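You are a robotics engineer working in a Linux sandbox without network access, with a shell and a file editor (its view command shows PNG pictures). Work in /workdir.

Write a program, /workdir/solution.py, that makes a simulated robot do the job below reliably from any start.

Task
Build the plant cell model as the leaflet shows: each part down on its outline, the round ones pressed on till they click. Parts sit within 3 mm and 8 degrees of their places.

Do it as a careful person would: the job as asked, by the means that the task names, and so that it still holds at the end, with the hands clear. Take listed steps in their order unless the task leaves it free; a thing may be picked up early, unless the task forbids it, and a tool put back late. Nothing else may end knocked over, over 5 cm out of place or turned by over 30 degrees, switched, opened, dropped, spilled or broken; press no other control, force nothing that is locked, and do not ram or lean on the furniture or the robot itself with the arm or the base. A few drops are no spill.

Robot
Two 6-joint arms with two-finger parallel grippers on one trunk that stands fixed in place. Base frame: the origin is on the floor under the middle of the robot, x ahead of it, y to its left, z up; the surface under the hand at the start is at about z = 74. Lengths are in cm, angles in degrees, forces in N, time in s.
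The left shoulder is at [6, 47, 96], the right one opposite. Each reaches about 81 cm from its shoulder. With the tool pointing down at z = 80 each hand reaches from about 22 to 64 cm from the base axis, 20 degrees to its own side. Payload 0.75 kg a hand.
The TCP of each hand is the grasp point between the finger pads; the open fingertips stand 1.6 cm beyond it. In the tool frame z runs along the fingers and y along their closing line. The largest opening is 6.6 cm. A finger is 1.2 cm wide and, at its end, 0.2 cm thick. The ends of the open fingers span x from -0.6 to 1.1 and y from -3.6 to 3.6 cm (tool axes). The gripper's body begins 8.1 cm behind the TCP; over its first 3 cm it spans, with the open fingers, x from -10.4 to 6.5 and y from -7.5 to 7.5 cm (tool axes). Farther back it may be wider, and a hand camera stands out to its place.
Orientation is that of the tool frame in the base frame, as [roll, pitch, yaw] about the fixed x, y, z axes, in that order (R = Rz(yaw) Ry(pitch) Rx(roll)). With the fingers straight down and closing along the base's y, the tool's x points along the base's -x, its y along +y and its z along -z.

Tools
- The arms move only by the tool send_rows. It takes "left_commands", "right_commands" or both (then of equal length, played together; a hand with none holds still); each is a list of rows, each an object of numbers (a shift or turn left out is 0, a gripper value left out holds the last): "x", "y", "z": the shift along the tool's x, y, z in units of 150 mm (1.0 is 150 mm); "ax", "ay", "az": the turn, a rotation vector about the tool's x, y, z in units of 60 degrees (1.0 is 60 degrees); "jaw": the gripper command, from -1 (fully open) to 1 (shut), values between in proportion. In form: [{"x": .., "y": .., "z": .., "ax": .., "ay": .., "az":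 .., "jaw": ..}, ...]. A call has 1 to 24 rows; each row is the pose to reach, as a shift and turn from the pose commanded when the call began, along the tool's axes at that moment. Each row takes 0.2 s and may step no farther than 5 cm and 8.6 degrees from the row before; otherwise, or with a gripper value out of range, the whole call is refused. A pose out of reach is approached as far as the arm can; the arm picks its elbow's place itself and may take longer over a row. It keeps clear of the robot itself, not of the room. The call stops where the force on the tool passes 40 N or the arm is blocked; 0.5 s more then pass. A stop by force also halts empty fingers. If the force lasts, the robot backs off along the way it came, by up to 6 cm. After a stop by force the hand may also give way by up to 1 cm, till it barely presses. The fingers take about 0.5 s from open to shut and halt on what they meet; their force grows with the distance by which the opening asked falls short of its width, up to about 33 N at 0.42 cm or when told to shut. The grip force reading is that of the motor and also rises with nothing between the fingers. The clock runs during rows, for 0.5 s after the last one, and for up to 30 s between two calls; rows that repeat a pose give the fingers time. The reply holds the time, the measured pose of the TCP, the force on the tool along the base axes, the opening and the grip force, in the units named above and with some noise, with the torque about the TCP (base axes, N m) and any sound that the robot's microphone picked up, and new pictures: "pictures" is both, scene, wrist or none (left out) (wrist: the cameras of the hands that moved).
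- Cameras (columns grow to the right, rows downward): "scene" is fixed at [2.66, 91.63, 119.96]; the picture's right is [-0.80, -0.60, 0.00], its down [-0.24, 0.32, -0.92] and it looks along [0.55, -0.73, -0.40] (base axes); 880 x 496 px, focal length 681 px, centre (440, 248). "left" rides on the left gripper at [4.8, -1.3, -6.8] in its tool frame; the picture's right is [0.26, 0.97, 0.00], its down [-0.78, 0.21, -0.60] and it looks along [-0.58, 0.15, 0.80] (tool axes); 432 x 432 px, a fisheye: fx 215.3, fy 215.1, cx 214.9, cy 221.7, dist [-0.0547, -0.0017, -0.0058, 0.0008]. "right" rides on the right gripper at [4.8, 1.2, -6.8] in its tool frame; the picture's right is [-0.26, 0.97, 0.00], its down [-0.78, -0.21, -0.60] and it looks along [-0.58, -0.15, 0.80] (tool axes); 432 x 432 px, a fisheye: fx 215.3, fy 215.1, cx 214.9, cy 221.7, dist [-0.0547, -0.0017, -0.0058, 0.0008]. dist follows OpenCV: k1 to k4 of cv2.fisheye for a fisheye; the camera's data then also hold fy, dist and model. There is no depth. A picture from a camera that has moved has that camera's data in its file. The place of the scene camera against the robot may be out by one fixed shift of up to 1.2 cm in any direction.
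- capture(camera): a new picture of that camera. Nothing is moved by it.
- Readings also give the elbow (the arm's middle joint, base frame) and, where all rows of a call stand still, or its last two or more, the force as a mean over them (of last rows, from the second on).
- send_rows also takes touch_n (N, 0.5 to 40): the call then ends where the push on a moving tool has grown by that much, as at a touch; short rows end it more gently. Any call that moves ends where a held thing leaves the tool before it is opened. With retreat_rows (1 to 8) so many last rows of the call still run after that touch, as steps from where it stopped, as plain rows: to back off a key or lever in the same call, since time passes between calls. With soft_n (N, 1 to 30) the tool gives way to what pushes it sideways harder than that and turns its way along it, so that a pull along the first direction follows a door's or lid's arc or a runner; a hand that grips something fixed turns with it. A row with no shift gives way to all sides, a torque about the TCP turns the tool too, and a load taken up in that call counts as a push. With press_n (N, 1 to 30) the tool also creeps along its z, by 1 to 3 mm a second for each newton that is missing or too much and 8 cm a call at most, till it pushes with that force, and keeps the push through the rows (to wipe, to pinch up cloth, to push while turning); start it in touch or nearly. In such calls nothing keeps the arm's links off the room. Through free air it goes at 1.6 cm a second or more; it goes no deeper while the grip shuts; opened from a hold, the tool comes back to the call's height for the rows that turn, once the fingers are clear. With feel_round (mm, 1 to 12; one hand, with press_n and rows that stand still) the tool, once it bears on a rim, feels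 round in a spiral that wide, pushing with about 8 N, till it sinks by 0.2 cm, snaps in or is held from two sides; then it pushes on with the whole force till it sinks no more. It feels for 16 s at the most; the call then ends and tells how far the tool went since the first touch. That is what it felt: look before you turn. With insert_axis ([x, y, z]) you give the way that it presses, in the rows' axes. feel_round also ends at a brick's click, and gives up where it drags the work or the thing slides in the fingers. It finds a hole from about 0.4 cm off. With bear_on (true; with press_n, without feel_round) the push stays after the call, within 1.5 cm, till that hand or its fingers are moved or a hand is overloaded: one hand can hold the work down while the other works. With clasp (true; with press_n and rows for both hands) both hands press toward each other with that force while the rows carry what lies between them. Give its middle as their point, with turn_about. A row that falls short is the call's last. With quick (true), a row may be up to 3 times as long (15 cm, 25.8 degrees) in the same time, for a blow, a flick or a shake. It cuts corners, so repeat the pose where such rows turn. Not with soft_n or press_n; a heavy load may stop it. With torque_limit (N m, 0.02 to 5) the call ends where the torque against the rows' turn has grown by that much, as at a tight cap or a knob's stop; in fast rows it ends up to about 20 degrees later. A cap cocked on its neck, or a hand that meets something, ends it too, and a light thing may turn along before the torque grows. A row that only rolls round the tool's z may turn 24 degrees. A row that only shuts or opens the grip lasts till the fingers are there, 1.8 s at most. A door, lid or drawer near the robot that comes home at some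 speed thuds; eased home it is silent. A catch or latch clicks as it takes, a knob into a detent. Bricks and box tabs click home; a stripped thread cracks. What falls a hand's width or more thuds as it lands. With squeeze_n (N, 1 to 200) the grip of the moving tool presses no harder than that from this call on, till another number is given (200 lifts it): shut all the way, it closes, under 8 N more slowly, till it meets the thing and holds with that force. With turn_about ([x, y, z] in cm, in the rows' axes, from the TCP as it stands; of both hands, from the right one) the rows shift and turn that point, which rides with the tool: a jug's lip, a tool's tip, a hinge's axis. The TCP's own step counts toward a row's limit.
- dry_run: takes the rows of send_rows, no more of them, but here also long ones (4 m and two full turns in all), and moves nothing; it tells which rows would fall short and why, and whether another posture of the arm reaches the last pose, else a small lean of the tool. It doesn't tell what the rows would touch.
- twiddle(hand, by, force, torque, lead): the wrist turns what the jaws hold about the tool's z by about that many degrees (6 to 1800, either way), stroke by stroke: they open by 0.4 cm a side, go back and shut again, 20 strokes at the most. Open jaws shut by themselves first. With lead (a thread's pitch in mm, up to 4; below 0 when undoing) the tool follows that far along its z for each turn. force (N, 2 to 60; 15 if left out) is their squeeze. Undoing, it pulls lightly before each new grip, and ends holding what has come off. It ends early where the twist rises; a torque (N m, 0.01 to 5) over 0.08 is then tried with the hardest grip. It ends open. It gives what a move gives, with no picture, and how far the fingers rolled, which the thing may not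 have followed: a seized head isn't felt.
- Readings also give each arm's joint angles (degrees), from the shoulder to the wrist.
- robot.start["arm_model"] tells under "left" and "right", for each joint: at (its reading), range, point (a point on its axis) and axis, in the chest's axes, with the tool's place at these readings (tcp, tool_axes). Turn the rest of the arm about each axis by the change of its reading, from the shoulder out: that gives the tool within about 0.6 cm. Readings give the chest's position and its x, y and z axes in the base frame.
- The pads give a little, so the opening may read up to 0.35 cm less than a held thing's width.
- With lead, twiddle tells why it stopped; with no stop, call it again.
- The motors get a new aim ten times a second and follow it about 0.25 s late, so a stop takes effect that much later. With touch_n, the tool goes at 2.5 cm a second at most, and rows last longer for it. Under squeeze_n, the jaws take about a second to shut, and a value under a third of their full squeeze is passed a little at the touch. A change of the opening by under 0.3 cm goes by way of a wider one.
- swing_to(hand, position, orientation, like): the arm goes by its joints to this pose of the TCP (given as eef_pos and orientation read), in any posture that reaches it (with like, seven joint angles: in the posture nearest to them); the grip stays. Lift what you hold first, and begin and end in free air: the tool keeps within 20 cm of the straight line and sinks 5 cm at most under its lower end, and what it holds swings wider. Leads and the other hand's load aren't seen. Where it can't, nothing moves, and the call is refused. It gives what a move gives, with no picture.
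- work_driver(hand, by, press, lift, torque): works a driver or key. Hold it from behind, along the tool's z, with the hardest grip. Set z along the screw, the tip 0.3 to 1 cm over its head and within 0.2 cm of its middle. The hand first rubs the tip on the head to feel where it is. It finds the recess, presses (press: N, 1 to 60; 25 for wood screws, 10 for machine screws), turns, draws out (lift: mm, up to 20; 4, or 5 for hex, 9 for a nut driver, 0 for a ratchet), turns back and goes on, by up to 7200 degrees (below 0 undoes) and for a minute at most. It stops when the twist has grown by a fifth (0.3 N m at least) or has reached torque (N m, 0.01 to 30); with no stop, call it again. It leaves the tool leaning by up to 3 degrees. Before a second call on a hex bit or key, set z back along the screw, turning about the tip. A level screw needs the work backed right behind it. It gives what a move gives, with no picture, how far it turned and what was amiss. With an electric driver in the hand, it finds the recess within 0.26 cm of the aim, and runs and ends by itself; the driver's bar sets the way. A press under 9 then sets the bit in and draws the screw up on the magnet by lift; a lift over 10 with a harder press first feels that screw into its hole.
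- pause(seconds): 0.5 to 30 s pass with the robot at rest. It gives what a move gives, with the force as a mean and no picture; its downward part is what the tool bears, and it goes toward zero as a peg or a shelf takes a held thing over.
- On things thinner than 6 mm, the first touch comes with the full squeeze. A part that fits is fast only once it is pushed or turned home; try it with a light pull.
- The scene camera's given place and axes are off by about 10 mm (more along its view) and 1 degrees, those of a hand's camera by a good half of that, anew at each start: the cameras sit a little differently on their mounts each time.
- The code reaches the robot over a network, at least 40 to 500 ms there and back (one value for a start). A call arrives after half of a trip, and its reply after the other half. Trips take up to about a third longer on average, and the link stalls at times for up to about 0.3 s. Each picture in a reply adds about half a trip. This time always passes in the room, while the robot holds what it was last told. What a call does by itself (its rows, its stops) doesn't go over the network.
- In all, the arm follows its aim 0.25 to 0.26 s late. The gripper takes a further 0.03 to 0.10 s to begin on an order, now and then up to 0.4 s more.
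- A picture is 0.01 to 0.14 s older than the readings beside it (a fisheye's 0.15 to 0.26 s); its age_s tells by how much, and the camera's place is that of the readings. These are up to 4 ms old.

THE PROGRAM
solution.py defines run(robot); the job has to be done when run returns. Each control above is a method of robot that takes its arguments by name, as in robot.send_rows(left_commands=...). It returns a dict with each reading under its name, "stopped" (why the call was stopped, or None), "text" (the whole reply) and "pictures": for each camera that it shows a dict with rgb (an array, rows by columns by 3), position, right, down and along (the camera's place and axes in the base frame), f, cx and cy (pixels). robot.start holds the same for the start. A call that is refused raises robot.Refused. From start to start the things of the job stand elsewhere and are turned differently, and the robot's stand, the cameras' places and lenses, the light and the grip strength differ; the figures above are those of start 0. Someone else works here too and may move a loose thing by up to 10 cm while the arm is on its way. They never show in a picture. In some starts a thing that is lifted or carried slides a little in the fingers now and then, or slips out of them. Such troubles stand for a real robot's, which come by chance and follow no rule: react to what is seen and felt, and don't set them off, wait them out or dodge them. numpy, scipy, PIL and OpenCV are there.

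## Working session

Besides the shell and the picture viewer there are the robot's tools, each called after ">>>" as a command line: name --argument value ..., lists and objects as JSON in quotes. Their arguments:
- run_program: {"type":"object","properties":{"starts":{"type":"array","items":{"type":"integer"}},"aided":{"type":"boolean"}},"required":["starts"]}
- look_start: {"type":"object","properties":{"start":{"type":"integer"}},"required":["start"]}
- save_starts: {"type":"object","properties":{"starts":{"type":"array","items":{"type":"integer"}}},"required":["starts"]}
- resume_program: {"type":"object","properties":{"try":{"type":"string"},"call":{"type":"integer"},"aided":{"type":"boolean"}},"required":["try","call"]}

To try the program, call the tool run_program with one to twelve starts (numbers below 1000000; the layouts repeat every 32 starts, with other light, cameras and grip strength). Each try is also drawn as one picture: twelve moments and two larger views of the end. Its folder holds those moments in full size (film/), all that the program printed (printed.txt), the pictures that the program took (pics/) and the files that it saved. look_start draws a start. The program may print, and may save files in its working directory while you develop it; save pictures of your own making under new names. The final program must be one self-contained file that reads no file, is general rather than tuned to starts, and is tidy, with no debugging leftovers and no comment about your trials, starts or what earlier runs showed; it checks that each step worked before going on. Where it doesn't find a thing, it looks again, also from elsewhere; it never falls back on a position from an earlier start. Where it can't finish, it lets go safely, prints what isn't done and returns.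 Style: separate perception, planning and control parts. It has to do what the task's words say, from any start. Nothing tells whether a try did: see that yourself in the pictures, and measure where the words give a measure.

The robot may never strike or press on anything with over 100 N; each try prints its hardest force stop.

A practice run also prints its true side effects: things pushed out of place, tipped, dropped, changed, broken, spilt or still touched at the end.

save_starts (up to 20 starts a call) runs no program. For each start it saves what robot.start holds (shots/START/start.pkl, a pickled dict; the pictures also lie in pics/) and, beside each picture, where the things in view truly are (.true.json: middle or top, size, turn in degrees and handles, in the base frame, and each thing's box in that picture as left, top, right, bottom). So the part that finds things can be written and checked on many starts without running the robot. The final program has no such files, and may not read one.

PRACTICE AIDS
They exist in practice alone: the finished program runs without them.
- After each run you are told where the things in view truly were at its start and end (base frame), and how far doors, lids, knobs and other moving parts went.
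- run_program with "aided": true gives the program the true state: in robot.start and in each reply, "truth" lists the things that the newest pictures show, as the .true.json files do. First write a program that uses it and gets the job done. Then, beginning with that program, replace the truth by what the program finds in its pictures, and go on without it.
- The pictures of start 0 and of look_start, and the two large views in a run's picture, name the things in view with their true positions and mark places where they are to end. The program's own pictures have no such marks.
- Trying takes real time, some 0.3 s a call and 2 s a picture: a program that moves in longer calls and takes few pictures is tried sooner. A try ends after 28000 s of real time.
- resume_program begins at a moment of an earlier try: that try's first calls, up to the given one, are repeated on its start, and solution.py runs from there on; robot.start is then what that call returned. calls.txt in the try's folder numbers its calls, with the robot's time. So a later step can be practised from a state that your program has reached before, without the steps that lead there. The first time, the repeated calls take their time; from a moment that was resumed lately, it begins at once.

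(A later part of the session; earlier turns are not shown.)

```bash
cd /workdir && cat src/00_head.py src/10_kit.py src/20_geom.py src/30_view.py
```

```text
"""Builds the plant cell model. Lengths are in cm, angles in degrees, forces in N."""
import itertools
from dataclasses import dataclass, field, replace
from functools import cached_property

import cv2
import numpy as np
from scipy.ndimage import gaussian_filter1d, uniform_filter1d
from scipy.optimize import least_squares, linear_sum_assignment
from scipy.spatial.transform import Rotation


# ======================================================================
# The kit, as the leaflet shows it
# ======================================================================

@dataclass(frozen=True)
class Kind:
    """A kind of part. Its tint (redness and blueness against wood) runs from deep to pale with the glare on it;
    bloom is how much wider it looks in pictures than it is."""
    name: str
    length: float
    width: float
    height: float
    dome: float
    ink: tuple
    deep: tuple
    pale: tuple
    brightness: tuple = (-1.6, 1.0)
    plate: tuple = ()
    bloom: float = 0.997

    @property
    def round(self):
        return self.length == self.width

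    @property
    def tint(self):
        return np.r_[np.add(self.deep, self.pale) / 2, 0.12 * sum(self.brightness) * (self.dome > 0)]

    @property
    def grip_heights(self):
        """How far above the part's foot the fingertips may stay, each with its cost; the usual one comes first."""
        if self.dome:
            return (0.38, 0), (0.58, 1.0)
        return ((0.8, 0), (1.35, 0.7)) if self.plate else ((0.62, 0), (1.2, 2.5))

    @property
    def grip_height(self):
        return self.grip_heights[0][0]

    @property
    def tippings(self):
        """The turns from upright in which it may come to lie: on its side, or leaning on something."""
        if self.round:
            return [(lean, 0, 0) for lean in ((20, 90, 150) if self.dome else (19, 90, 161))]
        return [(90, 0, 0), (22, 0, 0), (0, 20, 0)]

    @property
    def power(self):
        return 2.0 if self.round else 2.55


STARCH = Kind("starch grain", 2.2, 2.2, 2.04, 1.05, (225, 222, 195), (-0.1, 0.15), (-0.17, 0.28), (-0.4, 1.0), bloom=1.012)
VESICLE = Kind("vesicle", 1.6, 1.6, 1.84, 0.73, (175, 55, 40), (0.82, 0.12), (0.64, -0.06), bloom=0.99)
YELLOW = Kind("yellow reticulum", 4.4, 1.9, 1.73, 0, (220, 185, 55), (0.06, -1.1), (-0.02, -0.28))
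TEAL = Kind("teal reticulum", 5.7, 2.2, 1.79, 0, (45, 120, 110), (-0.85, 0.26), (-0.52, 0.27))
GOLGI = Kind("golgi body", 4.7, 2.7, 1.8, 0, (210, 115, 130), (0.33, 0.43), (0.13, 0.44))
MITO = Kind("mitochondrion", 3.3, 1.7, 1.72, 0, (215, 125, 45), (0.42, -0.62), (0.07, 0.04))
CHLORO = Kind("chloroplast", 4.0, 2.1, 1.72, 0, (70, 135, 50), (-0.8, -0.45), (-0.48, 0.04))
NUCLEUS = Kind("nucleus", 5.0, 5.0, 2.2, 0, (110, 65, 125), (0.12, 0.75), (-0.04, 0.57), plate=(0.47, 0.3))
NUCLEOLUS = Kind("nucleolus", 1.8, 1.8, 1.76, 0.82, (30, 25, 35), (0.02, 0.16), (-0.05, 0.37), (-2.5, -0.6), bloom=0.975)
VACUOLE = Kind("vacuole", 9.6, 5.2, 2.57, 0, (85, 140, 180), (-0.62, 0.56), (-0.42, 0.45), plate=(0.46, 0.15))
KINDS = (STARCH, VESICLE, YELLOW, TEAL, GOLGI, MITO, CHLORO, NUCLEUS, NUCLEOLUS, VACUOLE)


@dataclass(frozen=True)
class Slot:
    """A part's place in the frame of the cell base's floor."""
    step: int
    kind: Kind
    x: float
    y: float
    yaw: float = 0.0
    z: float = 0.0

    @property
    def pose(self):
        return level_frame(self.x, self.y, self.z, self.yaw)


SLOTS = (
    Slot(2, STARCH, -3.6, 3.6), Slot(2, VESICLE, -3.4, -4.2), Slot(2, VESICLE, 11.0, -5.5),
    Slot(3, YELLOW, -6.6, -7.7), Slot(3, TEAL, -8.8, -3.6, -8),
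    Slot(4, GOLGI, 0.8, -6.6, 10),
    Slot(5, MITO, -10.0, 7.2, 30), Slot(5, MITO, 1.8, 6.4, 20), Slot(5, MITO, 7.2, -6.8, -12),
    Slot(6, CHLORO, -4.2, 7.5, 8), Slot(6, CHLORO, 7.8, 6.6, -15), Slot(6, CHLORO, 11.3, 0.0, 90),
    Slot(7, NUCLEUS, -8.6, 1.8),
    Slot(8, NUCLEOLUS, -8.6, 1.8, z=NUCLEUS.height),
    Slot(9, VACUOLE, 3.2, 0.0),
)

BASE_HALF = (15.0, 11.0)
BASE_CORNER = 3.05
RIM_WIDTH = 0.91
RIM_HEIGHT = 0.59
PEG_HEIGHT = 0.7
FLOOR_HEIGHT = 2.0
FLOOR_COLOUR = np.array([212.0, 210.0, 145.0])
TABLE_Z = 74.0
FLOOR_Z = TABLE_Z + FLOOR_HEIGHT
WIDEST_GAP = 6.6
GRIP_POINT = np.array([0.3, 0.0, 1.0])


# ======================================================================
# Geometry
# ======================================================================

def turn(vector):
    """Rotation matrix of a rotation vector in degrees."""
    return cv2.Rodrigues(np.radians(np.asarray(vector, float)))[0]


def turn_of(matrix):
    """Rotation vector, in degrees, of a rotation matrix."""
    return Rotation.from_matrix(matrix[:3, :3]).as_rotvec(degrees=True)


def frame(place=(0, 0, 0), axes=np.eye(3)):
    """A pose as a 4 x 4 matrix, or a stack of them."""
    pose = np.zeros(np.broadcast_shapes(np.shape(place)[:-1], np.shape(axes)[:-2]) + (4, 4))
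    pose[..., :3, :3], pose[..., :3, 3], pose[..., 3, 3] = axes, place, 1
    return pose


def level_axes(yaw):
    c, s = np.cos(np.radians(yaw)), np.sin(np.radians(yaw))
    return np.stack([c, -s, 0 * c, s, c, 0 * c, 0 * c, 0 * c, 1 + 0 * c], -1).reshape(np.shape(yaw) + (3, 3))


def level_frame(x, y, z, yaw):
    return frame((x, y, z), level_axes(yaw))


def levelled(pose, z):
    return level_frame(*pose[:2, 3], z, yaw_of(pose))


def twist(step):
    """Pose of six numbers: a shift and a rotation vector."""
    return frame(step[:3], turn(step[3:]))


def twist_of(pose):
    return np.r_[pose[:3, 3], turn_of(pose)]


def inverse(pose):
    axes = np.swapaxes(pose[..., :3, :3], -1, -2)
    return frame(-(axes @ pose[..., :3, 3:])[..., 0], axes)


def carry(pose, points):
    return np.asarray(points, float) @ pose[:3, :3].T + pose[:3, 3]


def shifted(pose, shift):
    return frame(pose[..., :3, 3] + shift, pose[..., :3, :3])


def raised(pose, height):
    return shifted(pose, (0, 0, height))


def apart(first, second):
    """The distance between two poses, seen from above."""
    return np.linalg.norm(first[..., :2, 3] - second[..., :2, 3], axis=-1)


def unit(vectors):
    return vectors / (np.linalg.norm(vectors, axis=-1, keepdims=True) + 1e-12)


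def wrap(angle, period=360.0):
    return (angle + period / 2) % period - period / 2


def bearing(vector):
    return np.degrees(np.arctan2(vector[1], vector[0]))


def yaw_of(pose):
    return bearing(pose[:2, 0])


def lean_of(pose):
    return np.degrees(np.arccos(np.clip(pose[..., 2, 2], -1, 1)))


def heading_vector(heading):
    return level_axes(heading)[..., 0]


def tool_axes(heading, tilt=0.0):
    """Fingers down, camera looking toward heading; a tilt points the fingers that way too."""
    c, s = np.cos(np.radians(tilt)), np.sin(np.radians(tilt))
    tilted = np.stack([-c, 0 * c, s, 0 * c, 1 + 0 * c, 0 * c, -s, 0 * c, -c], -1)
    return level_axes(heading) @ tilted.reshape(np.shape(tilt) + (3, 3))


def heading_of(tool):
    return np.degrees(np.arctan2(-tool[..., 0, 1], tool[..., 1, 1]))


def tilt_of(tool):
    return 180 - lean_of(tool)


def oval(half_length, half_width, power, count):
    """Evenly spaced points and unit tangents of a superellipse, counter-clockwise."""
    angle = np.linspace(0, 2 * np.pi, 720, endpoint=False)
    c, s = np.cos(angle), np.sin(angle)
    radius = (abs(c) ** power + abs(s) ** power) ** (-1 / power)
    points = np.c_[half_length * radius * c, half_width * radius * s, 0 * c]
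    along = np.r_[0, np.cumsum(np.linalg.norm(np.diff(points, axis=0), axis=1))]
    index = np.searchsorted(along, np.linspace(0, along[-1], count, endpoint=False))
    return points[index], unit(points[(index + 1) % 720] - points[index - 1])


def octagon(half_length, half_width, corner):
    a, b, c = half_length, half_width, corner
    return np.array([[a, b - c], [a - c, b], [c - a, b], [-a, b - c],
                     [-a, c - b], [c - a, -b], [a - c, -b], [a, c - b]])


def lattice(reach, step, axes):
    """Shifts on a grid spanned by the given axes."""
    steps = np.arange(-round(reach / step), round(reach / step) + 1) * step
    return np.stack(np.meshgrid(*[steps] * len(axes)), -1).reshape(-1, len(axes)) @ np.asarray(axes, float)


def base_corners(base):
    return carry(base, np.c_[octagon(*BASE_HALF, BASE_CORNER), np.zeros(8)])


def off_base(base, points):
    """How far outside the cell base's edge each point is, seen from above; below 0 within it."""
    x, y = np.moveaxis(abs(carry(inverse(base), points)[..., :2]) - BASE_HALF, -1, 0)
    return np.maximum(np.maximum(x, y), (x + y + BASE_CORNER) / np.sqrt(2))


# ======================================================================
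# Perception: pictures
# ======================================================================

class Lens:
    """A hand camera's fisheye, between camera axes and pixels."""

    def __init__(self, picture):
        self.focal = np.array([picture["f"], picture.get("fy", picture["f"])])
        self.centre = np.array([picture["cx"], picture["cy"]])
        self.dist = np.asarray(picture["dist"], float)
        self.height, self.width = picture["rgb"].shape[:2]
        columns, rows = np.meshgrid(np.arange(self.width), np.arange(self.height))
        self.all_rays = self.rays(np.stack([columns, rows], -1)).astype(np.float32)
        self.field = self.in_field(np.stack([columns, rows], -1))

    def in_field(self, pixels):
        return np.hypot(pixels[..., 0] - self.width / 2, pixels[..., 1] - self.height / 2) < self.width / 2 - 7

    def _stretch(self, angle):
        square, k = angle * angle, self.dist
        return 1 + square * (k[0] + square * (k[1] + square * (k[2] + square * k[3])))

    def pixels(self, points):
        across = np.hypot(points[..., 0], points[..., 1]) + 1e-12
        angle = np.minimum(np.arctan2(across, points[..., 2]), 1.7)
        return points[..., :2] * (angle * self._stretch(angle) / across)[..., None] * self.focal + self.centre

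    def rays(self, pixels):
        flat = (np.asarray(pixels, float) - self.centre) / self.focal
        radius = np.linalg.norm(flat, axis=-1) + 1e-12
        angle = radius
        for _ in range(8):
            angle = np.minimum(radius / self._stretch(angle), 1.7)
        return np.concatenate([flat * (np.sin(angle) / radius)[..., None], np.cos(angle)[..., None]], -1)


class Fingers:
    """The two wedge-shaped fingers as a hand's camera sees them."""

    TIP = 1.6

    def __init__(self, mount, gap):
        self.mount, self.gap = mount, gap

    def hide(self, points, margin=0.08):
        """Whether a finger is in front of each point given in the camera's axes."""
        normals = np.array([[0, 0, 1], [-1, 0, 0.36], [1, 0, 0.2], [0, -1, -0.1], [0, 1, 0.44]], np.float32)
        bounds = self.TIP * normals[:, 2] + (0, 0.17, 0.82, -self.gap / 2, self.gap / 2 + 0.18) + margin
        hidden = False
        for side in (1, -1):
            faces = normals * (1, side, 1)
            room = (bounds - faces @ self.mount[:3, 3]).astype(np.float32)
            rate = points @ (faces @ self.mount[:3, :3]).T.astype(np.float32) + 1e-9
            enter = np.where(rate < 0, room / rate, 0).max(-1)
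            leave = np.where(rate > 0, room / rate, 1).min(-1)
            hidden = hidden | (np.maximum(enter, 0) < np.minimum(leave, 1))
        return hidden


class View:
    """One picture of a hand's camera, with the best known poses of that camera and of the cell base."""

    WOOD = np.array([0.23, -0.42, 4.75], np.float32)
    FLOOR_TINT = np.array([-0.2, 0.07, 0.3], np.float32)

    def __init__(self, rgb, lens, pose, fingers, base):
        self.rgb = rgb.astype(np.float32)
        self.log = np.log(self.rgb + 8)
        self.lens, self.pose, self.fingers, self.base = lens, pose, fingers, base
        self.finger_mask = fingers.hide(30 * lens.all_rays)
        self.clear = lens.field & ~self.finger_mask

    @cached_property
    def tint(self):
        """Each pixel's redness, blueness and brightness against the wood, whatever the camera's white balance."""
        red, green, blue = np.moveaxis(self.log, -1, 0)
        tint = np.stack([red - green, blue - green, self.log.mean(-1)], -1) - self.WOOD
        pixels = 4 * np.argwhere(self.clear[::4, ::4])
        on_floor = off_base(self.base, self.on_plane(pixels[:, ::-1], FLOOR_Z)) < 0
        misses = tint[tuple(pixels.T)] - on_floor[:, None] * self.FLOOR_TINT
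        cast = np.zeros(3, np.float32)
        for spread in (0.15, 0.1, 0.07, 0.05, 0.05):
            weights = np.exp(-0.5 * np.square((misses - cast) / (spread, 1.5 * spread, 0.5)).sum(1)) + 1e-9
            cast = (weights @ misses / weights.sum()).astype(np.float32)
        return tint - cast

    @cached_property
    def grain(self):
        """The edges' directions as vectors at twice their angle, about 1 long on any clear edge."""
        smooth = cv2.GaussianBlur(self.log, (0, 0), 0.9)
        right, down = (cv2.Sobel(smooth, cv2.CV_32F, *order, scale=0.125) for order in ((1, 0), (0, 1)))
        right, down = (slope - 0.55 * slope.mean(-1, keepdims=True) for slope in (right, down))
        xx, xy, yy = (right * right).sum(-1), (right * down).sum(-1), (down * down).sum(-1)
        return np.stack([xx - yy, 2 * xy], -1) / (xx + yy + 0.022 ** 2)[..., None]

    def colouring(self, kind):
        """From 0 to 1: how far each pixel's tint has gone from the wood's toward that of a kind of part."""
        wanted = kind.tint.astype(np.float32)
        return np.clip(self.tint @ wanted / (wanted @ wanted), 0, 1) * self.clear

    def edginess(self, pixels, normals):
        """From -1 to 1: how plainly an edge with that normal runs through each pixel."""
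        grain = sample(self.grain, pixels.reshape(-1, pixels.shape[-2], 2)).reshape(pixels.shape)
        return grain[..., 0] * (normals[:, 0] ** 2 - normals[:, 1] ** 2) + grain[..., 1] * 2 * normals.prod(1)

    def pixels(self, points):
        return self.lens.pixels(carry(inverse(self.pose), points))

    def on_plane(self, pixels, height):
        rays = self.lens.rays(pixels) @ self.pose[:3, :3].T
        return self.pose[:3, 3] + rays * ((height - self.pose[2, 3]) / np.minimum(rays[..., 2], -1e-3))[..., None]

    def _look_up(self, mask, pixels):
        index = np.round(pixels).astype(int)
        return mask[np.clip(index[..., 1], 0, self.lens.height - 1), np.clip(index[..., 0], 0, self.lens.width - 1)]

    def is_clear(self, pixels):
        return self._look_up(self.clear, pixels)

    def before_fingers(self, pixels, points):
        """Whether points in the camera's axes, at those pixels, stand out against a finger behind them."""
        return self._look_up(self.finger_mask, pixels) & ~self.fingers.hide(points)

    def cover(self, points):
        """Marks as hidden all that lies behind a convex body, given by points in the room."""
        mask = np.zeros(self.clear.shape, np.uint8)
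        cv2.fillConvexPoly(mask, cv2.convexHull(np.round(self.pixels(points)).astype(np.int32)), 1)
        self.clear &= cv2.dilate(mask, np.ones((7, 7))) == 0

    def from_above(self, image, points):
        """One of the view's images at a grid of points in the room, and where they are seen."""
        pixels = self.pixels(points)
        return sample(image, pixels), self.is_clear(pixels)


def level_grid(middle, half, height, scale):
    """Points of a level square, scale to the cm: columns run along x, rows along y."""
    steps = np.arange(-round(half * scale), round(half * scale) + 1) / scale
    x, y = np.meshgrid(middle[0] + steps, middle[1] + steps)
    return np.stack([x, y, np.full_like(x, height)], -1)


def sample(image, pixels):
    pixels = pixels.astype(np.float32)
    return cv2.remap(image, pixels[..., 0], pixels[..., 1], cv2.INTER_LINEAR, borderMode=cv2.BORDER_REPLICATE)


def profiles(image, pixels, normals, offsets):
    """Picture values along each normal, averaged over three parallel lines."""
    lines = pixels[:, None] + offsets[None, :, None] * normals[:, None]
    sideways = np.c_[-normals[:, 1], normals[:, 0]][:, None]
    return sum(sample(image, lines + k * sideways) for k in (-1, 0, 1)) / 3


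def peak_near(response, index):
    """Sub-sample place of the maximum of each row next to index."""
    rows = np.arange(len(index))
    index = np.clip(index, 3, response.shape[1] - 4)
    index = index - 2 + np.argmax(np.stack([response[rows, index + k] for k in range(-2, 3)], 1), 1)
    before, here, after = (response[rows, index + k] for k in (-1, 0, 1))
    return index + np.clip(0.5 * (before - after) / np.minimum(before - 2 * here + after, -1e-9), -1, 1)


def edge_normals(lens, pose, points, tangents):
    """Pixels of a model's edge points and the edges' normals in the picture."""
    pixels = lens.pixels(carry(pose, points))
    along = unit(lens.pixels(carry(pose, points + 0.01 * tangents)) - pixels)
    return pixels, np.c_[-along[:, 1], along[:, 0]]


def edge_gradients(lens, pose, points, normals):
    """Pixels of model points, and how they move along their normals with a twist of the model."""
    seen = carry(pose, points)
    pixels = lens.pixels(seen)
    slope = np.stack([((lens.pixels(seen + 1e-3 * axis) - pixels) * normals).sum(1) * 1e3
                      for axis in pose[:3, :3].T], 1)
    return pixels, np.c_[slope, np.radians(np.cross(points, slope))]


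@dataclass
class Edges:
    """Points on a model's edges, their normals in a picture, where it shows them, and with what weight."""
    points: np.ndarray
    normals: np.ndarray
    found: np.ndarray
    weights: np.ndarray

    @staticmethod
    def join(groups):
        return Edges(*map(np.concatenate, zip(*((one.points, one.normals, one.found, one.weights) for one in groups))))


@dataclass
class Fit:
    """A model's pose in the camera, and how many of its visible edge points lie on edges."""
    pose: np.ndarray
    hits: int
    visible: int

    @property
    def support(self):
        return self.hits / max(self.visible, 1)


def fit_edges(lens, pose, edges, scale, guess, spread):
    """Robustly fits a pose in the camera to edges, and tells which of them it meets.

    The pose is held to a guess within a spread: six twists of the model, or their sizes along its own axes.
    """
    spread = np.diag(spread) if np.ndim(spread) == 1 else spread
    prior, misses = np.linalg.inv(spread.T @ spread), np.full(len(edges.points), np.inf)
    for _ in range(4 if len(edges.points) >= 8 else 0):
        pixels, jacobian = edge_gradients(lens, pose, edges.points, edges.normals)
        misses = ((edges.found - pixels) * edges.normals).sum(1)
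        trust = edges.weights / (1 + np.square(misses / scale)) ** 2 / scale ** 2
        pull = jacobian.T @ (trust * misses) + prior @ twist_of(inverse(pose) @ guess)
        pose = pose @ twist(np.linalg.solve(jacobian.T @ (jacobian * trust[:, None]) + prior, pull))
    return pose, (abs(misses) < 1.0) & (edges.weights > 0.09)
```

```bash
cd /workdir && cat src/32_base.py src/34_part.py src/36_find.py
```

```text
# ======================================================================
# Perception: the cell base
# ======================================================================

class BaseTracker:
    """Finds the cell base's pose in a camera from its rim, its printed outlines and the parts that sit on it."""

    OUTER, INNER_TOP, INNER_FOOT = range(3)

    def __init__(self):
        points, tangents, inks, owners = [], [], [], []
        for number, slot in enumerate(SLOTS):
            if slot.z == 0:
                kind = slot.kind
                ring, along = oval(kind.length / 2 + 0.018, kind.width / 2 + 0.02, kind.power,
                                   int(6 * (kind.length + kind.width)))
                points.append(carry(slot.pose, ring))
                tangents.append(along @ slot.pose[:3, :3].T)
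                inks += [self._ink_filter(kind.ink)] * len(ring)
                owners += [number] * len(ring)
        self.outline, self.outline_tangents = np.vstack(points), np.vstack(tangents)
        self.inks, self.owners = np.array(inks, np.float32), np.array(owners)
        self.outer = octagon(*BASE_HALF, BASE_CORNER)
        self.inner = octagon(BASE_HALF[0] - RIM_WIDTH, BASE_HALF[1] - RIM_WIDTH, BASE_CORNER - 0.586 * RIM_WIDTH)
        rim = []
        for edge, (corners, z) in enumerate([(self.outer, RIM_HEIGHT), (self.inner, RIM_HEIGHT), (self.inner, 0)]):
            for a, b in zip(corners, np.roll(corners, -1, 0)):
                count = int(np.linalg.norm(b - a) * 1.5)
                rim += [[*(a + (b - a) * k / (count + 1)), z, *unit(b - a), 0, edge] for k in range(1, count + 1)]
        rim = np.array(rim)
        self.rim, self.rim_tangents, self.rim_edges = rim[:, :3], rim[:, 3:6], rim[:, 6]
        self.rim_outward = np.cross(self.rim_tangents, (0, 0, 1))

    @staticmethod
    def _ink_filter(ink):
        contrast = np.log(np.array(ink) + 8) - np.log(FLOOR_COLOUR + 8)
        weights = contrast - 0.84 * contrast.mean()
        return weights / (weights @ contrast)

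    def _outline_edges(self, view, pose, reach, placed):
        eye = inverse(pose)[:3, 3]
        sharp = eye[2] / np.square(self.outline - eye).sum(1) * view.lens.focal[0] > 4.5
        pixels, normals = edge_normals(view.lens, pose, self.outline, self.outline_tangents)
        use = sharp & ~np.isin(self.owners, [SLOTS.index(slot) for slot in placed]) & view.is_clear(pixels)
        if not use.any():
            return Edges(self.outline[use], normals[use], pixels[use], np.zeros(0))
        pixels, normals, side = pixels[use], normals[use], 9
        offsets = np.arange(-reach - 5, reach + 5.1, 0.5)
        values = profiles(view.log, pixels, normals, offsets)
        ink = gaussian_filter1d(np.einsum("nsc,nc->ns", values, self.inks[use]), 1.5, axis=1)
        rise, fall = (ink[:, side:-side] - other for other in (ink[:, :-2 * side], ink[:, 2 * side:]))
        index, rows = np.minimum(rise, fall).argmax(1), np.arange(len(pixels))
        flanks = np.minimum(values[rows, index], values[rows, index + 2 * side])
        seen = (np.minimum(rise, fall)[rows, index] > 0.2) & (flanks[:, 1] > np.log(60))
        found = pixels + (offsets[side] + 0.5 * peak_near(rise + fall, index))[:, None] * normals
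        return Edges(self.outline[use], normals, found, 1.0 * seen)

    def _rim_edges(self, view, pose, reach):
        eye = inverse(pose)[:3, 3]
        within = ((eye - self.rim) * self.rim_outward).sum(1) < 0
        pixels, normals = edge_normals(view.lens, pose, self.rim, self.rim_tangents)
        outward = view.lens.pixels(carry(pose, self.rim + 0.01 * self.rim_outward)) - pixels
        normals *= np.sign((outward * normals).sum(1))[:, None]
        use = np.where(self.rim_edges == self.INNER_TOP, ~within, within) & view.is_clear(pixels)
        if not use.any():
            return Edges(self.rim[use], normals[use], pixels[use], np.zeros(0))
        pixels, normals, side = pixels[use], normals[use], 7
        outer = (self.rim_edges[use] == self.OUTER)[:, None]
        offsets = np.arange(-reach - 5, reach + 5.1, 0.5)
        values = profiles(view.rgb, pixels, normals, offsets)
        step = gaussian_filter1d(np.where(outer, values[..., 0] - 0.8 * values[..., 1], -values[..., 0]), 2, 1, 1)
        before, after = np.roll(values, side, 1), np.roll(values, -side, 1)
        green, other = np.where(outer[..., None], before, after), np.where(outer[..., None], after, before)
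        warmth = other[..., 0] / (other[..., 1] + 1)
        fits = ((green[..., 1] > 1.05 * green[..., 0]) & (green[..., 1] > 1.25 * green[..., 2]) & (other[..., 0] > 60)
                & np.where(outer, warmth > 1.12, (abs(warmth - 1) < 0.13) & (other[..., 0] > 1.5 * green[..., 0])))
        index = (step * fits)[:, side:-side].argmax(1) + side
        seen = (step * fits)[np.arange(len(index)), index] > 1.5
        found = pixels + (offsets[0] + 0.5 * peak_near(step, index))[:, None] * normals
        return Edges(self.rim[use], normals, found, 0.5 * seen)

    @staticmethod
    def _part_edges(view, pose, reach, slot):
        edges = SHAPES[slot.kind].measure(view, pose @ slot.pose, reach, above=0.6)
        share = np.clip(8 / np.linalg.norm((pose @ slot.pose)[:3, 3]), 0.25, 1) ** 2
        step = 1 if share > 0.5 else 2 if share > 0.2 else 4
        return Edges(carry(slot.pose, edges.points[::step]), edges.normals[::step], edges.found[::step],
                     0.4 * edges.weights[::step])

    def fit(self, view, guess, placed, rough=False):
        """Refines a guess of the base's pose in the camera; placed lists the slots that hold their parts."""
        pose = guess
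        for reach in (30, 20, 12, 7, 4, 3, 2) if rough else (10, 6, 4, 3, 2):
            groups = [self._rim_edges(view, pose, reach)]
            groups += [self._outline_edges(view, pose, min(reach, 7), placed)] if reach <= 10 else []
            groups += [self._part_edges(view, pose, reach, slot) for slot in placed if reach <= 4]
            pose, hits = fit_edges(view.lens, pose, Edges.join(groups), max(reach, 3) / 3.5, guess, (2, 2, 1, 4, 4, 8))
        return Fit(pose, int(hits.sum()), len(hits))

    def search(self, view, middle):
        """Rough level poses of the base within 32 cm of middle, from its pale floor in a green rim."""
        scale, half = 2.0, 52.0
        top, seen = view.from_above(view.rgb, level_grid(middle, half, FLOOR_Z, scale))
        red, green, blue = np.moveaxis(top + 1, -1, 0)
        pale = seen & (abs(red / green - 1) < 0.12) & (blue / green > 0.5) & (blue / green < 0.8) & (green > 90)
        rim = seen & (green > 1.2 * red) & (green > 1.3 * blue)
        other = seen & ~pale & ~rim
        best = (-np.inf,)
        for yaw in range(0, 180, 5):
            masks = []
            for corners in (self.inner, self.outer * 1.03, self.outer * 1.15):
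                masks.append(np.zeros((85, 85), np.float32))
                polygon = corners @ turn((0, 0, yaw))[:2, :2].T * scale + 42
                cv2.fillConvexPoly(masks[-1], np.round(polygon * 16).astype(np.int32), 1.0, shift=4)
            floor, wall, outside = masks[0], masks[1] - masks[0], masks[2] - masks[1]
            score = sum(cv2.matchTemplate(mask.astype(np.float32), gain, cv2.TM_CCORR) for mask, gain in
                        ((pale, floor - wall - 2 * outside), (rim, 3 * wall), (other, -0.5 * floor - wall)))
            _, value, _, place = cv2.minMaxLoc(score)
            best = max(best, (value, yaw, place))
        x, y = np.asarray(middle[:2]) + (np.array(best[2]) + 42) / scale - half
        return [level_frame(x, y, FLOOR_Z, best[1] + flip) for flip in (0, 180)]

    def discover(self, view, placed):
        """The base's fit wherever a view shows it plainly enough to tell which way round it lies, or None."""
        guesses = inverse(view.pose) @ self.search(view, view.base[:3, 3])
        worse, fit = sorted((self.fit(view, guess, placed, True) for guess in guesses), key=lambda fit: fit.hits)
        return fit if fit.support > 0.55 and fit.hits > max(worse.hits + 25, 80) else None

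    def locate(self, view, placed):
        """The base's fit in a view: near where it was, or else wherever the view shows it; None if it doesn't."""
        for rough in (False, True):
            fit = self.fit(view, inverse(view.pose) @ view.base, placed, rough)
            if fit.support > 0.62 and fit.hits > 60:
                return self.fit(view, fit.pose, placed)
        return self.discover(view, placed)
# ======================================================================
# Perception: the parts
# ======================================================================

class Shape:
    """A part's convex body, with its foot in the plane z = 0, and its outline in pictures."""

    RING = 48
    BEVEL = (0.12, 0.12)

    def __init__(self, kind):
        self.kind = kind
        a, b, top = kind.bloom * kind.length / 2, kind.bloom * kind.width / 2, kind.height
        if kind.dome:
            slope = np.radians(np.arange(0, 90, 9))
            levels = [(0, 0), *zip(a * (1 - np.cos(slope)), top - kind.dome * (1 - np.sin(slope)))]
        else:
            border, step = kind.plate or self.BEVEL
            levels = [(0, 0), (0, top - step), (border, top)]
        rings = [oval(a - inset, b - inset, kind.power, self.RING) for inset, _ in levels]
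        self.cloud = np.vstack([ring + (0, 0, z) for (ring, _), (_, z) in zip(rings, levels)])
        self.shoulder, self.shoulder_tangents = self.cloud[self.RING:2 * self.RING], rings[1][1]
        self.plate, self.plate_tangents = self.cloud[-self.RING::2], rings[-1][1][::2]

    def resting(self, axes, middle):
        """The pose in which the part, turned to those axes, rests with its middle above a point on the ground."""
        place = middle - (*axes[:2, 2] * self.kind.height / 2, (self.cloud @ axes[2]).min())
        return frame(place, axes)

    def lowest(self, pose):
        return pose[2, 3] + (self.cloud @ pose[2, :3]).min()

    def outline(self, pose, count=64):
        """Points and tangents of the silhouette, for a pose in the camera."""
        seen = carry(pose, self.cloud)
        ahead = unit(seen.mean(0))
        across = unit(np.cross(ahead, (0, 1, 0.01)))
        flat = np.c_[seen @ across, seen @ np.cross(ahead, across)] / np.maximum(seen @ ahead, 0.1)[:, None]
        hull = cv2.convexHull(flat.astype(np.float32), returnPoints=False)[:, 0]
        hull = np.r_[hull, hull[0]]
        along = np.r_[0, np.cumsum(np.linalg.norm(np.diff(flat[hull], axis=0), axis=1))]
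        marks = np.linspace(0, along[-1], count, endpoint=False)
        points = np.stack([np.interp(marks, along, column) for column in self.cloud[hull].T], 1)
        return points, unit(np.roll(points, -1, 0) - np.roll(points, 1, 0))

    def crease(self, pose):
        """The stretch of a flat top's edge, or of the foot's, that lies inside the silhouette."""
        eye = inverse(pose)[:3, 3]
        ring = self.shoulder * (1, 1, eye[2] > 0)
        sight = unit(eye - ring)
        facing = (sight * np.cross(self.shoulder_tangents, (0, 0, 1))).sum(1) > 0.2
        use = facing & ((sight[:, 2] < -0.2) | (sight[:, 2] > 0.2) & (self.kind.dome == 0))
        return ring[use], self.shoulder_tangents[use]

    def edges(self, pose, count=64):
        """The silhouette, the crease, and the edge of the pale plate that some parts have on top."""
        use = (unit(inverse(pose)[:3, 3] - self.plate)[:, 2] > 0.3) & bool(self.kind.plate)
        pieces = self.outline(pose, count), self.crease(pose), (self.plate[use], self.plate_tangents[use])
        return [np.vstack(column) for column in zip(*pieces)]

    def measure(self, view, pose, reach, above=-1.0):
        """The visible edges above a height on the part, sought within a reach in pixels."""
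        points, tangents = self.edges(pose)
        pixels, normals = edge_normals(view.lens, pose, points, tangents)
        use = view.is_clear(pixels) | (view.lens.in_field(pixels) & view.before_fingers(pixels, carry(pose, points)))
        use &= points[:, 2] > above
        points, pixels, normals = points[use], pixels[use], normals[use]
        if not use.any():
            return Edges(points, normals, pixels, np.zeros(0))
        offsets = np.arange(-reach - 3, reach + 3.1, 0.5)
        steepness = np.linalg.norm(gaussian_filter1d(profiles(view.rgb, pixels, normals, offsets), 1.5, 1, 1), axis=2)
        match = view.edginess(pixels + offsets[:, None, None] * normals, normals).T
        merit = np.sqrt(steepness) * np.maximum(match, 0) * np.exp(-0.3 * np.square(offsets / reach))
        index = merit[:, 6:-6].argmax(1) + 6
        found = pixels + (offsets[0] + 0.5 * peak_near(steepness, index))[:, None] * normals
        return Edges(points, normals, found, np.clip(match[np.arange(len(index)), index], 0, 1) ** 2)

    def search(self, view, poses, shifts, above=-1.0):
        """Of all the poses in the camera, each with all the shifts, the one whose edges and colour match best."""
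        colouring = view.colouring(self.kind)
        best, best_score = poses[0], -np.inf
        for pose in poses:
            points, tangents = self.edges(pose, 36)
            weights = np.where(points[:, 2] > 0.5, 1.0, 0.5 * (points[:, 2] > above))
            pixels = view.lens.pixels(carry(pose, points) + shifts[:, None])
            match = view.edginess(pixels, edge_normals(view.lens, pose, points, tangents)[1])
            ring = pixels[:, :36]
            spokes = ring - ring.mean(1, keepdims=True)
            filling = sample(colouring, ring - 0.25 * spokes) - sample(colouring, ring + 0.25 * spokes)
            clear = view.is_clear(pixels)
            scores = np.where(clear, match, 0.3) @ weights / weights.sum() + 0.5 * (filling * clear[:, :36]).mean(1)
            wall = self.crease(pose)[0][::2] * (1, 1, 0) + (0, 0, self.shoulder[0, 2] / 2)
            if len(wall):
                wall = view.lens.pixels(carry(pose, wall) + shifts[:, None])
                scores += 0.4 * np.where(view.is_clear(wall), sample(colouring, wall) - 0.7, 0).mean(1)
            if scores.max() > best_score:
                best, best_score = shifted(pose, shifts[scores.argmax()]), scores.max()
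        return best, best_score

    def fit(self, view, guess, spread, above=-1.0):
        """Refines a pose in the camera that is good to a few pixels, held to the guess within a spread."""
        pose = guess
        for reach in (3.5, 2.5, 1.5, 1.5):
            edges = self.measure(view, pose, reach, above)
            pose, hits = fit_edges(view.lens, pose, edges, reach / 2.2, guess, spread)
        clear = view.is_clear(edges.found)
        return Fit(pose, int((hits & clear).sum()), max(clear.sum(), 20))

    def tints(self, view, pose):
        """The tints at points spread within the silhouette."""
        pixels = view.lens.pixels(carry(pose, self.outline(pose, 24)[0]))
        middle = pixels.mean(0)
        within = middle + (pixels - middle) * np.array([0.25, 0.5, 0.65, 0.8])[:, None, None]
        return sample(view.tint, within)[view.is_clear(within)]


SHAPES = {kind: Shape(kind) for kind in KINDS}


@dataclass(eq=False)
class Part:
    """A loose part, with the pose of its foot in the room and how sure that sighting is."""
    kind: Kind
    pose: np.ndarray
    sureness: float = 1.0
    failed_grips: list = field(default_factory=list)

    @property
    def middle(self):
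        return carry(self.pose, (0, 0, self.kind.height / 2))

    @property
    def upright(self):
        return lean_of(self.pose) < 8

    @property
    def body(self):
        return carry(self.pose, SHAPES[self.kind].cloud)

    def among(self, parts, reach):
        """The last of some parts that is of this one's kind and within reach of it, or None."""
        return next((part for part in parts[::-1] if part.kind == self.kind and apart(part.pose, self.pose) < reach), None)

    def bears(self, point):
        """Whether something at that point would stand on the part's plate."""
        x, y, _ = carry(inverse(self.pose), point)
        return bool(self.kind.plate) and np.hypot(x / self.kind.length, y / self.kind.width) < 0.45

    def move_to(self, pose):
        """Takes a newly seen pose, the way round that is nearest to the old one."""
        twist_round = wrap(yaw_of(inverse(self.pose) @ pose))
        back = twist_round if self.kind.round else twist_round - wrap(twist_round, 180)
        self.pose = pose @ frame(axes=level_axes(-back))
        if lean_of(self.pose) < 3:
            self.pose = levelled(self.pose, self.pose[2, 3])

    def footprint(self, margin=0.0):
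        """Points whose convex hull, seen from above, is the part grown by a margin."""
        body = self.body
        return body + margin * unit((body - self.middle) * (1, 1, 0))


def tint_miss(kind, tints):
    """How far tints are from those that a kind of part shows."""
    span = np.subtract(kind.deep, kind.pale)
    rest = tints[..., :2] - kind.pale
    rest = rest - np.clip(rest @ span / (span @ span), 0, 1)[..., None] * span
    shade = tints[..., 2] - np.clip(tints[..., 2], *kind.brightness)
    return np.sqrt(np.square(rest).sum(-1) + np.square(0.4 * shade)) / max(np.linalg.norm(kind.tint[:2]) / 0.4, 1)


def is_wood(tints):
    """Wood keeps its hue in shade and glare, which only deepen or pale it."""
    paleness = tints[..., 1]
    return ((abs(tints[..., 0] + 0.4 * paleness) < 0.085) & (paleness > -0.25) & (paleness < 0.17)
            & (tints[..., 2] > -1.0))


def is_floor(tints):
    return (np.linalg.norm(tints[..., :2] - View.FLOOR_TINT[:2], axis=-1) < 0.13) & (tints[..., 2] > -1.0)


class PartFinder:
    """Finds the loose parts in one view: spots of their colour first, then their outline round each spot."""

    SCALE = 3.0

    def __init__(self, view, ground, upset):
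        """Parts of the kinds that have been upset needn't stand upright."""
        self.view, self.base, self.ground, self.upset = view, view.base, ground, upset
        eye = view.pose[:3, 3]
        self.grid = level_grid(eye, max(1.45 * (eye[2] - TABLE_Z), 20), TABLE_Z + 1.5, self.SCALE)
        on_base = off_base(self.base, self.grid) < 0
        self.grid[on_base, 2] += FLOOR_HEIGHT
        self.tint, self.seen = view.from_above(view.tint, self.grid)

    def _blurred(self, radius):
        weight = self.seen.astype(np.float32)
        total, count = (cv2.GaussianBlur(image, (0, 0), radius * self.SCALE)
                        for image in (self.tint * weight[..., None], weight))
        return total / np.maximum(count, 1e-3)[..., None]

    def spots(self, kind, most=8):
        inner, outer = self._blurred(0.22 * kind.width), self._blurred(0.7 * kind.width + 0.5)
        contrast = ((inner - outer) @ unit(kind.tint) * (tint_miss(kind, inner) < 0.17) * self.seen).astype(np.float32)
        size = 2 * int(kind.length * self.SCALE / 2) + 1
        peaks = (contrast >= cv2.dilate(contrast, np.ones((size, size)))) & (contrast > 0.12 * np.linalg.norm(kind.tint))
        return self.grid[peaks][np.argsort(-contrast[peaks])[:most]]

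    def _surround(self, shape, pose):
        """The share of bare ground round an outline."""
        view = self.view
        pixels = view.lens.pixels(carry(pose, shape.outline(pose, 24)[0]))
        per_cm = view.lens.focal[0] / np.linalg.norm(pose[:3, 3])
        ring = pixels + unit(pixels - pixels.mean(0)) * per_cm * np.array([0.6, 1.0])[:, None, None]
        tints = sample(view.tint, ring)[view.is_clear(ring)]
        near_base = off_base(self.base, (view.pose @ pose)[:3, 3]) < 1
        return (is_wood(tints) | (is_floor(tints) & near_base)).sum() / max(len(tints), 12)

    def _fit(self, kind, spot, tipping=(0, 0, 0)):
        """The best fit round a spot of a part that stands upright, or is tipped by a turn."""
        view, shape, tipped = self.view, SHAPES[kind], any(tipping)
        ground = np.r_[(spot + 0.7 * unit(spot - view.pose[:3, 3]))[:2], self.ground(spot)]
        yaws = range(0, 360 if tipped else 1 if kind.round else 180, 12)
        poses = inverse(view.pose) @ [shape.resting(level_axes(yaw) @ turn(tipping), ground) for yaw in yaws]
        step = max(0.17, 2 * np.linalg.norm(poses[0][:3, 3]) / view.lens.focal[0])
        rough, score = shape.search(view, poses, lattice(1.3 + 0.1 * kind.length, step, view.pose[:2, :3]))
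        if score < 0.3:
            return Fit(rough, 0, 1)
        return shape.fit(view, rough, (0.4, 0.4, 0.4, 5, 5, 5) if tipped else (0.6, 0.6, 0.35, 0.3, 0.3, 8))

    def examine(self, kind, spot):
        """The part of that kind that fits round a spot, or None; it counts as tipped only if that fits far better."""
        view, shape = self.view, SHAPES[kind]
        fit = self._fit(kind, spot)
        if kind in self.upset and fit.support < 0.85:
            tipped = max((self._fit(kind, spot, tipping) for tipping in kind.tippings), key=lambda fit: fit.support)
            fit = tipped if tipped.support > max(fit.support + 0.15, 0.65) else fit
        tints = shape.tints(view, fit.pose)
        if len(tints) < 40 or not fit.hits:
            return None
        misses = {other: tint_miss(other, tints.mean(0)) for other in KINDS}
        colour = np.exp(-np.square(misses[kind] / 0.15)) * (misses[kind] < min(misses.values()) + 0.04)
        near = np.interp(np.linalg.norm(fit.pose[:3, 3]), (14, 17), (0.85, 0))
        alone = np.interp(self._surround(shape, fit.pose), (0.3, 0.75), (near, 1))
        return Part(kind, view.pose @ fit.pose, fit.support * colour * alone)

    def find(self, kinds, expected):
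        """The parts of some kinds that the view shows, also looked for where some are expected."""
        spots = [(kind, spot) for kind in kinds for spot in self.spots(kind)]
        spots += [(part.kind, part.middle) for part in expected
                  if all(kind != part.kind or np.linalg.norm((spot - part.middle)[:2]) > 1 for kind, spot in spots)]
        parts = [self.examine(kind, spot) for kind, spot in spots]
        return distinct([part for part in parts if part and part.sureness >= 0.3])


def shows(view, part):
    """Whether a part would be in plain sight."""
    near = apart(part.pose, view.pose) < 1.2 * (view.pose[2, 3] - TABLE_Z)
    return near and view.is_clear(view.pixels(part.body[::8])).mean() > 0.85


def distinct(parts):
    """The surest of the sightings at each place."""
    kept = []
    for part in sorted(parts, key=lambda part: -part.sureness):
        if all(np.linalg.norm((part.middle - other.middle)[:2]) > 0.5 * (part.kind.width + other.kind.width)
               for other in kept):
            kept.append(part)
    return kept


def slid_in_sight(pose, camera, height):
    """A pose moved to another height along the line in which a camera sees it."""
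    sight = raised(pose, 1)[:3, 3] - camera[:3, 3]
    return shifted(pose, sight * (height - pose[2, 3]) / sight[2])


def drawn_to_height(pose, camera, height):
    """A sighting moved part of the way to a height, along the line of sight, in which it is least sure."""
    sight = unit(raised(pose, 1)[:3, 3] - camera[:3, 3])
    return shifted(pose, sight * sight[2] * np.clip(height - pose[2, 3], -0.35, 0.35) / (sight[2] ** 2 + 0.6))


def standing_level(seen, mapped):
    """The likeliest level for a part to stand on, from its height as seen and the map's."""
    levels = np.array([TABLE_Z, TABLE_Z + Terrain.TRAY_FLOOR, max(mapped, TABLE_Z + Terrain.TRAY_FLOOR)])
    return levels[abs(levels - 0.6 * seen - 0.4 * mapped).argmin()]


def refit_standing(view, kind, guess, ground, reach, yaws=(0,)):
    """The pose in the room, and the support, of a part that stands within reach of a guess, at about a height."""
    shape, into_camera = SHAPES[kind], inverse(view.pose)
    shifts, results = lattice(reach, 0.12, guess[:3, :2].T @ view.pose[:3, :3]), []
    for rise in (-0.25, 0, 0.25, 0.5):
        seen = into_camera @ slid_in_sight(guess, view.pose, ground + rise)
        turned = seen @ frame(axes=level_axes((0,) if kind.round else yaws))
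        for near in (shifts, shifts[np.linalg.norm(shifts, axis=1) < 0.3]):
            rough, score = shape.search(view, turned, near)
            fit = shape.fit(view, rough, (0.4, 0.4, 0.15, 0.3, 0.3, 6))
            pose = view.pose @ fit.pose
            surprise = 0.4 * (pose[2, 3] - ground - 0.1) ** 2 + 0.1 * apart(pose, view.pose @ seen) ** 2
            results.append((fit.support + 0.3 * score - surprise, pose, fit.support))
    return max(results, key=lambda result: result[0])[1:]


def refit_held(view, kind, held):
    """The pose in the tool, and the support, of a held part that may have slid, swung or turned square in the fingers."""
    shape, from_tool, pivot = SHAPES[kind], inverse(view.fingers.mount), frame(GRIP_POINT)
    above, skew = -1.0 if kind.dome else 0.5, 0 if kind.round else wrap(heading_of(inverse(held)), 90)

    def play(shift, swing, roll):
        steps = np.diag([shift, 0.03 + 0.003 * abs(skew), shift, roll, swing])
        return np.array([twist_of(inverse(held) @ pivot @ twist(np.r_[step, 0]) @ inverse(pivot) @ held) for step in steps]
                        + [(0, 0, 0, 0, 0, roll + 0.2 + 0.2 * abs(skew))])

    fit = shape.fit(view, from_tool @ held, play(0.07, 0.6, 0.3), above)
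    for swings, enough in (((0, -5, 5, -10, 10), 0.76), ((-16, 16, -22, 22, -28, 28, -34, 34), 0.83)):
        if fit.support < 0.75:
            swung = [from_tool @ pivot @ frame(axes=turn((0, swing, 0))) @ inverse(pivot) @ held @ frame(axes=level_axes(yaw))
                     for swing in swings for yaw in np.linspace(0, skew, int(abs(skew) / 4) + 1)]
            rough, _ = shape.search(view, swung, lattice(1.0, 0.1, from_tool[:3, [0, 2]].T), above)
            slid = shape.fit(view, rough, play(0.2, 2, 1.5), above)
            fit = slid if slid.support > max(fit.support + 0.15, enough) else fit
    return view.fingers.mount @ fit.pose, fit.support


def seat_support(view, kind, seat):
    """From 0 to 1: how plainly a view shows a part right at a pose in the room."""
    shape = SHAPES[kind]
    fit = shape.fit(view, inverse(view.pose) @ seat, (0.05, 0.05, 0.03, 0.2, 0.2, 1), above=0.6)
    tints = shape.tints(view, fit.pose)
    return fit.support * (is_floor(tints).sum() < 0.5 * len(tints) or kind is STARCH)
```

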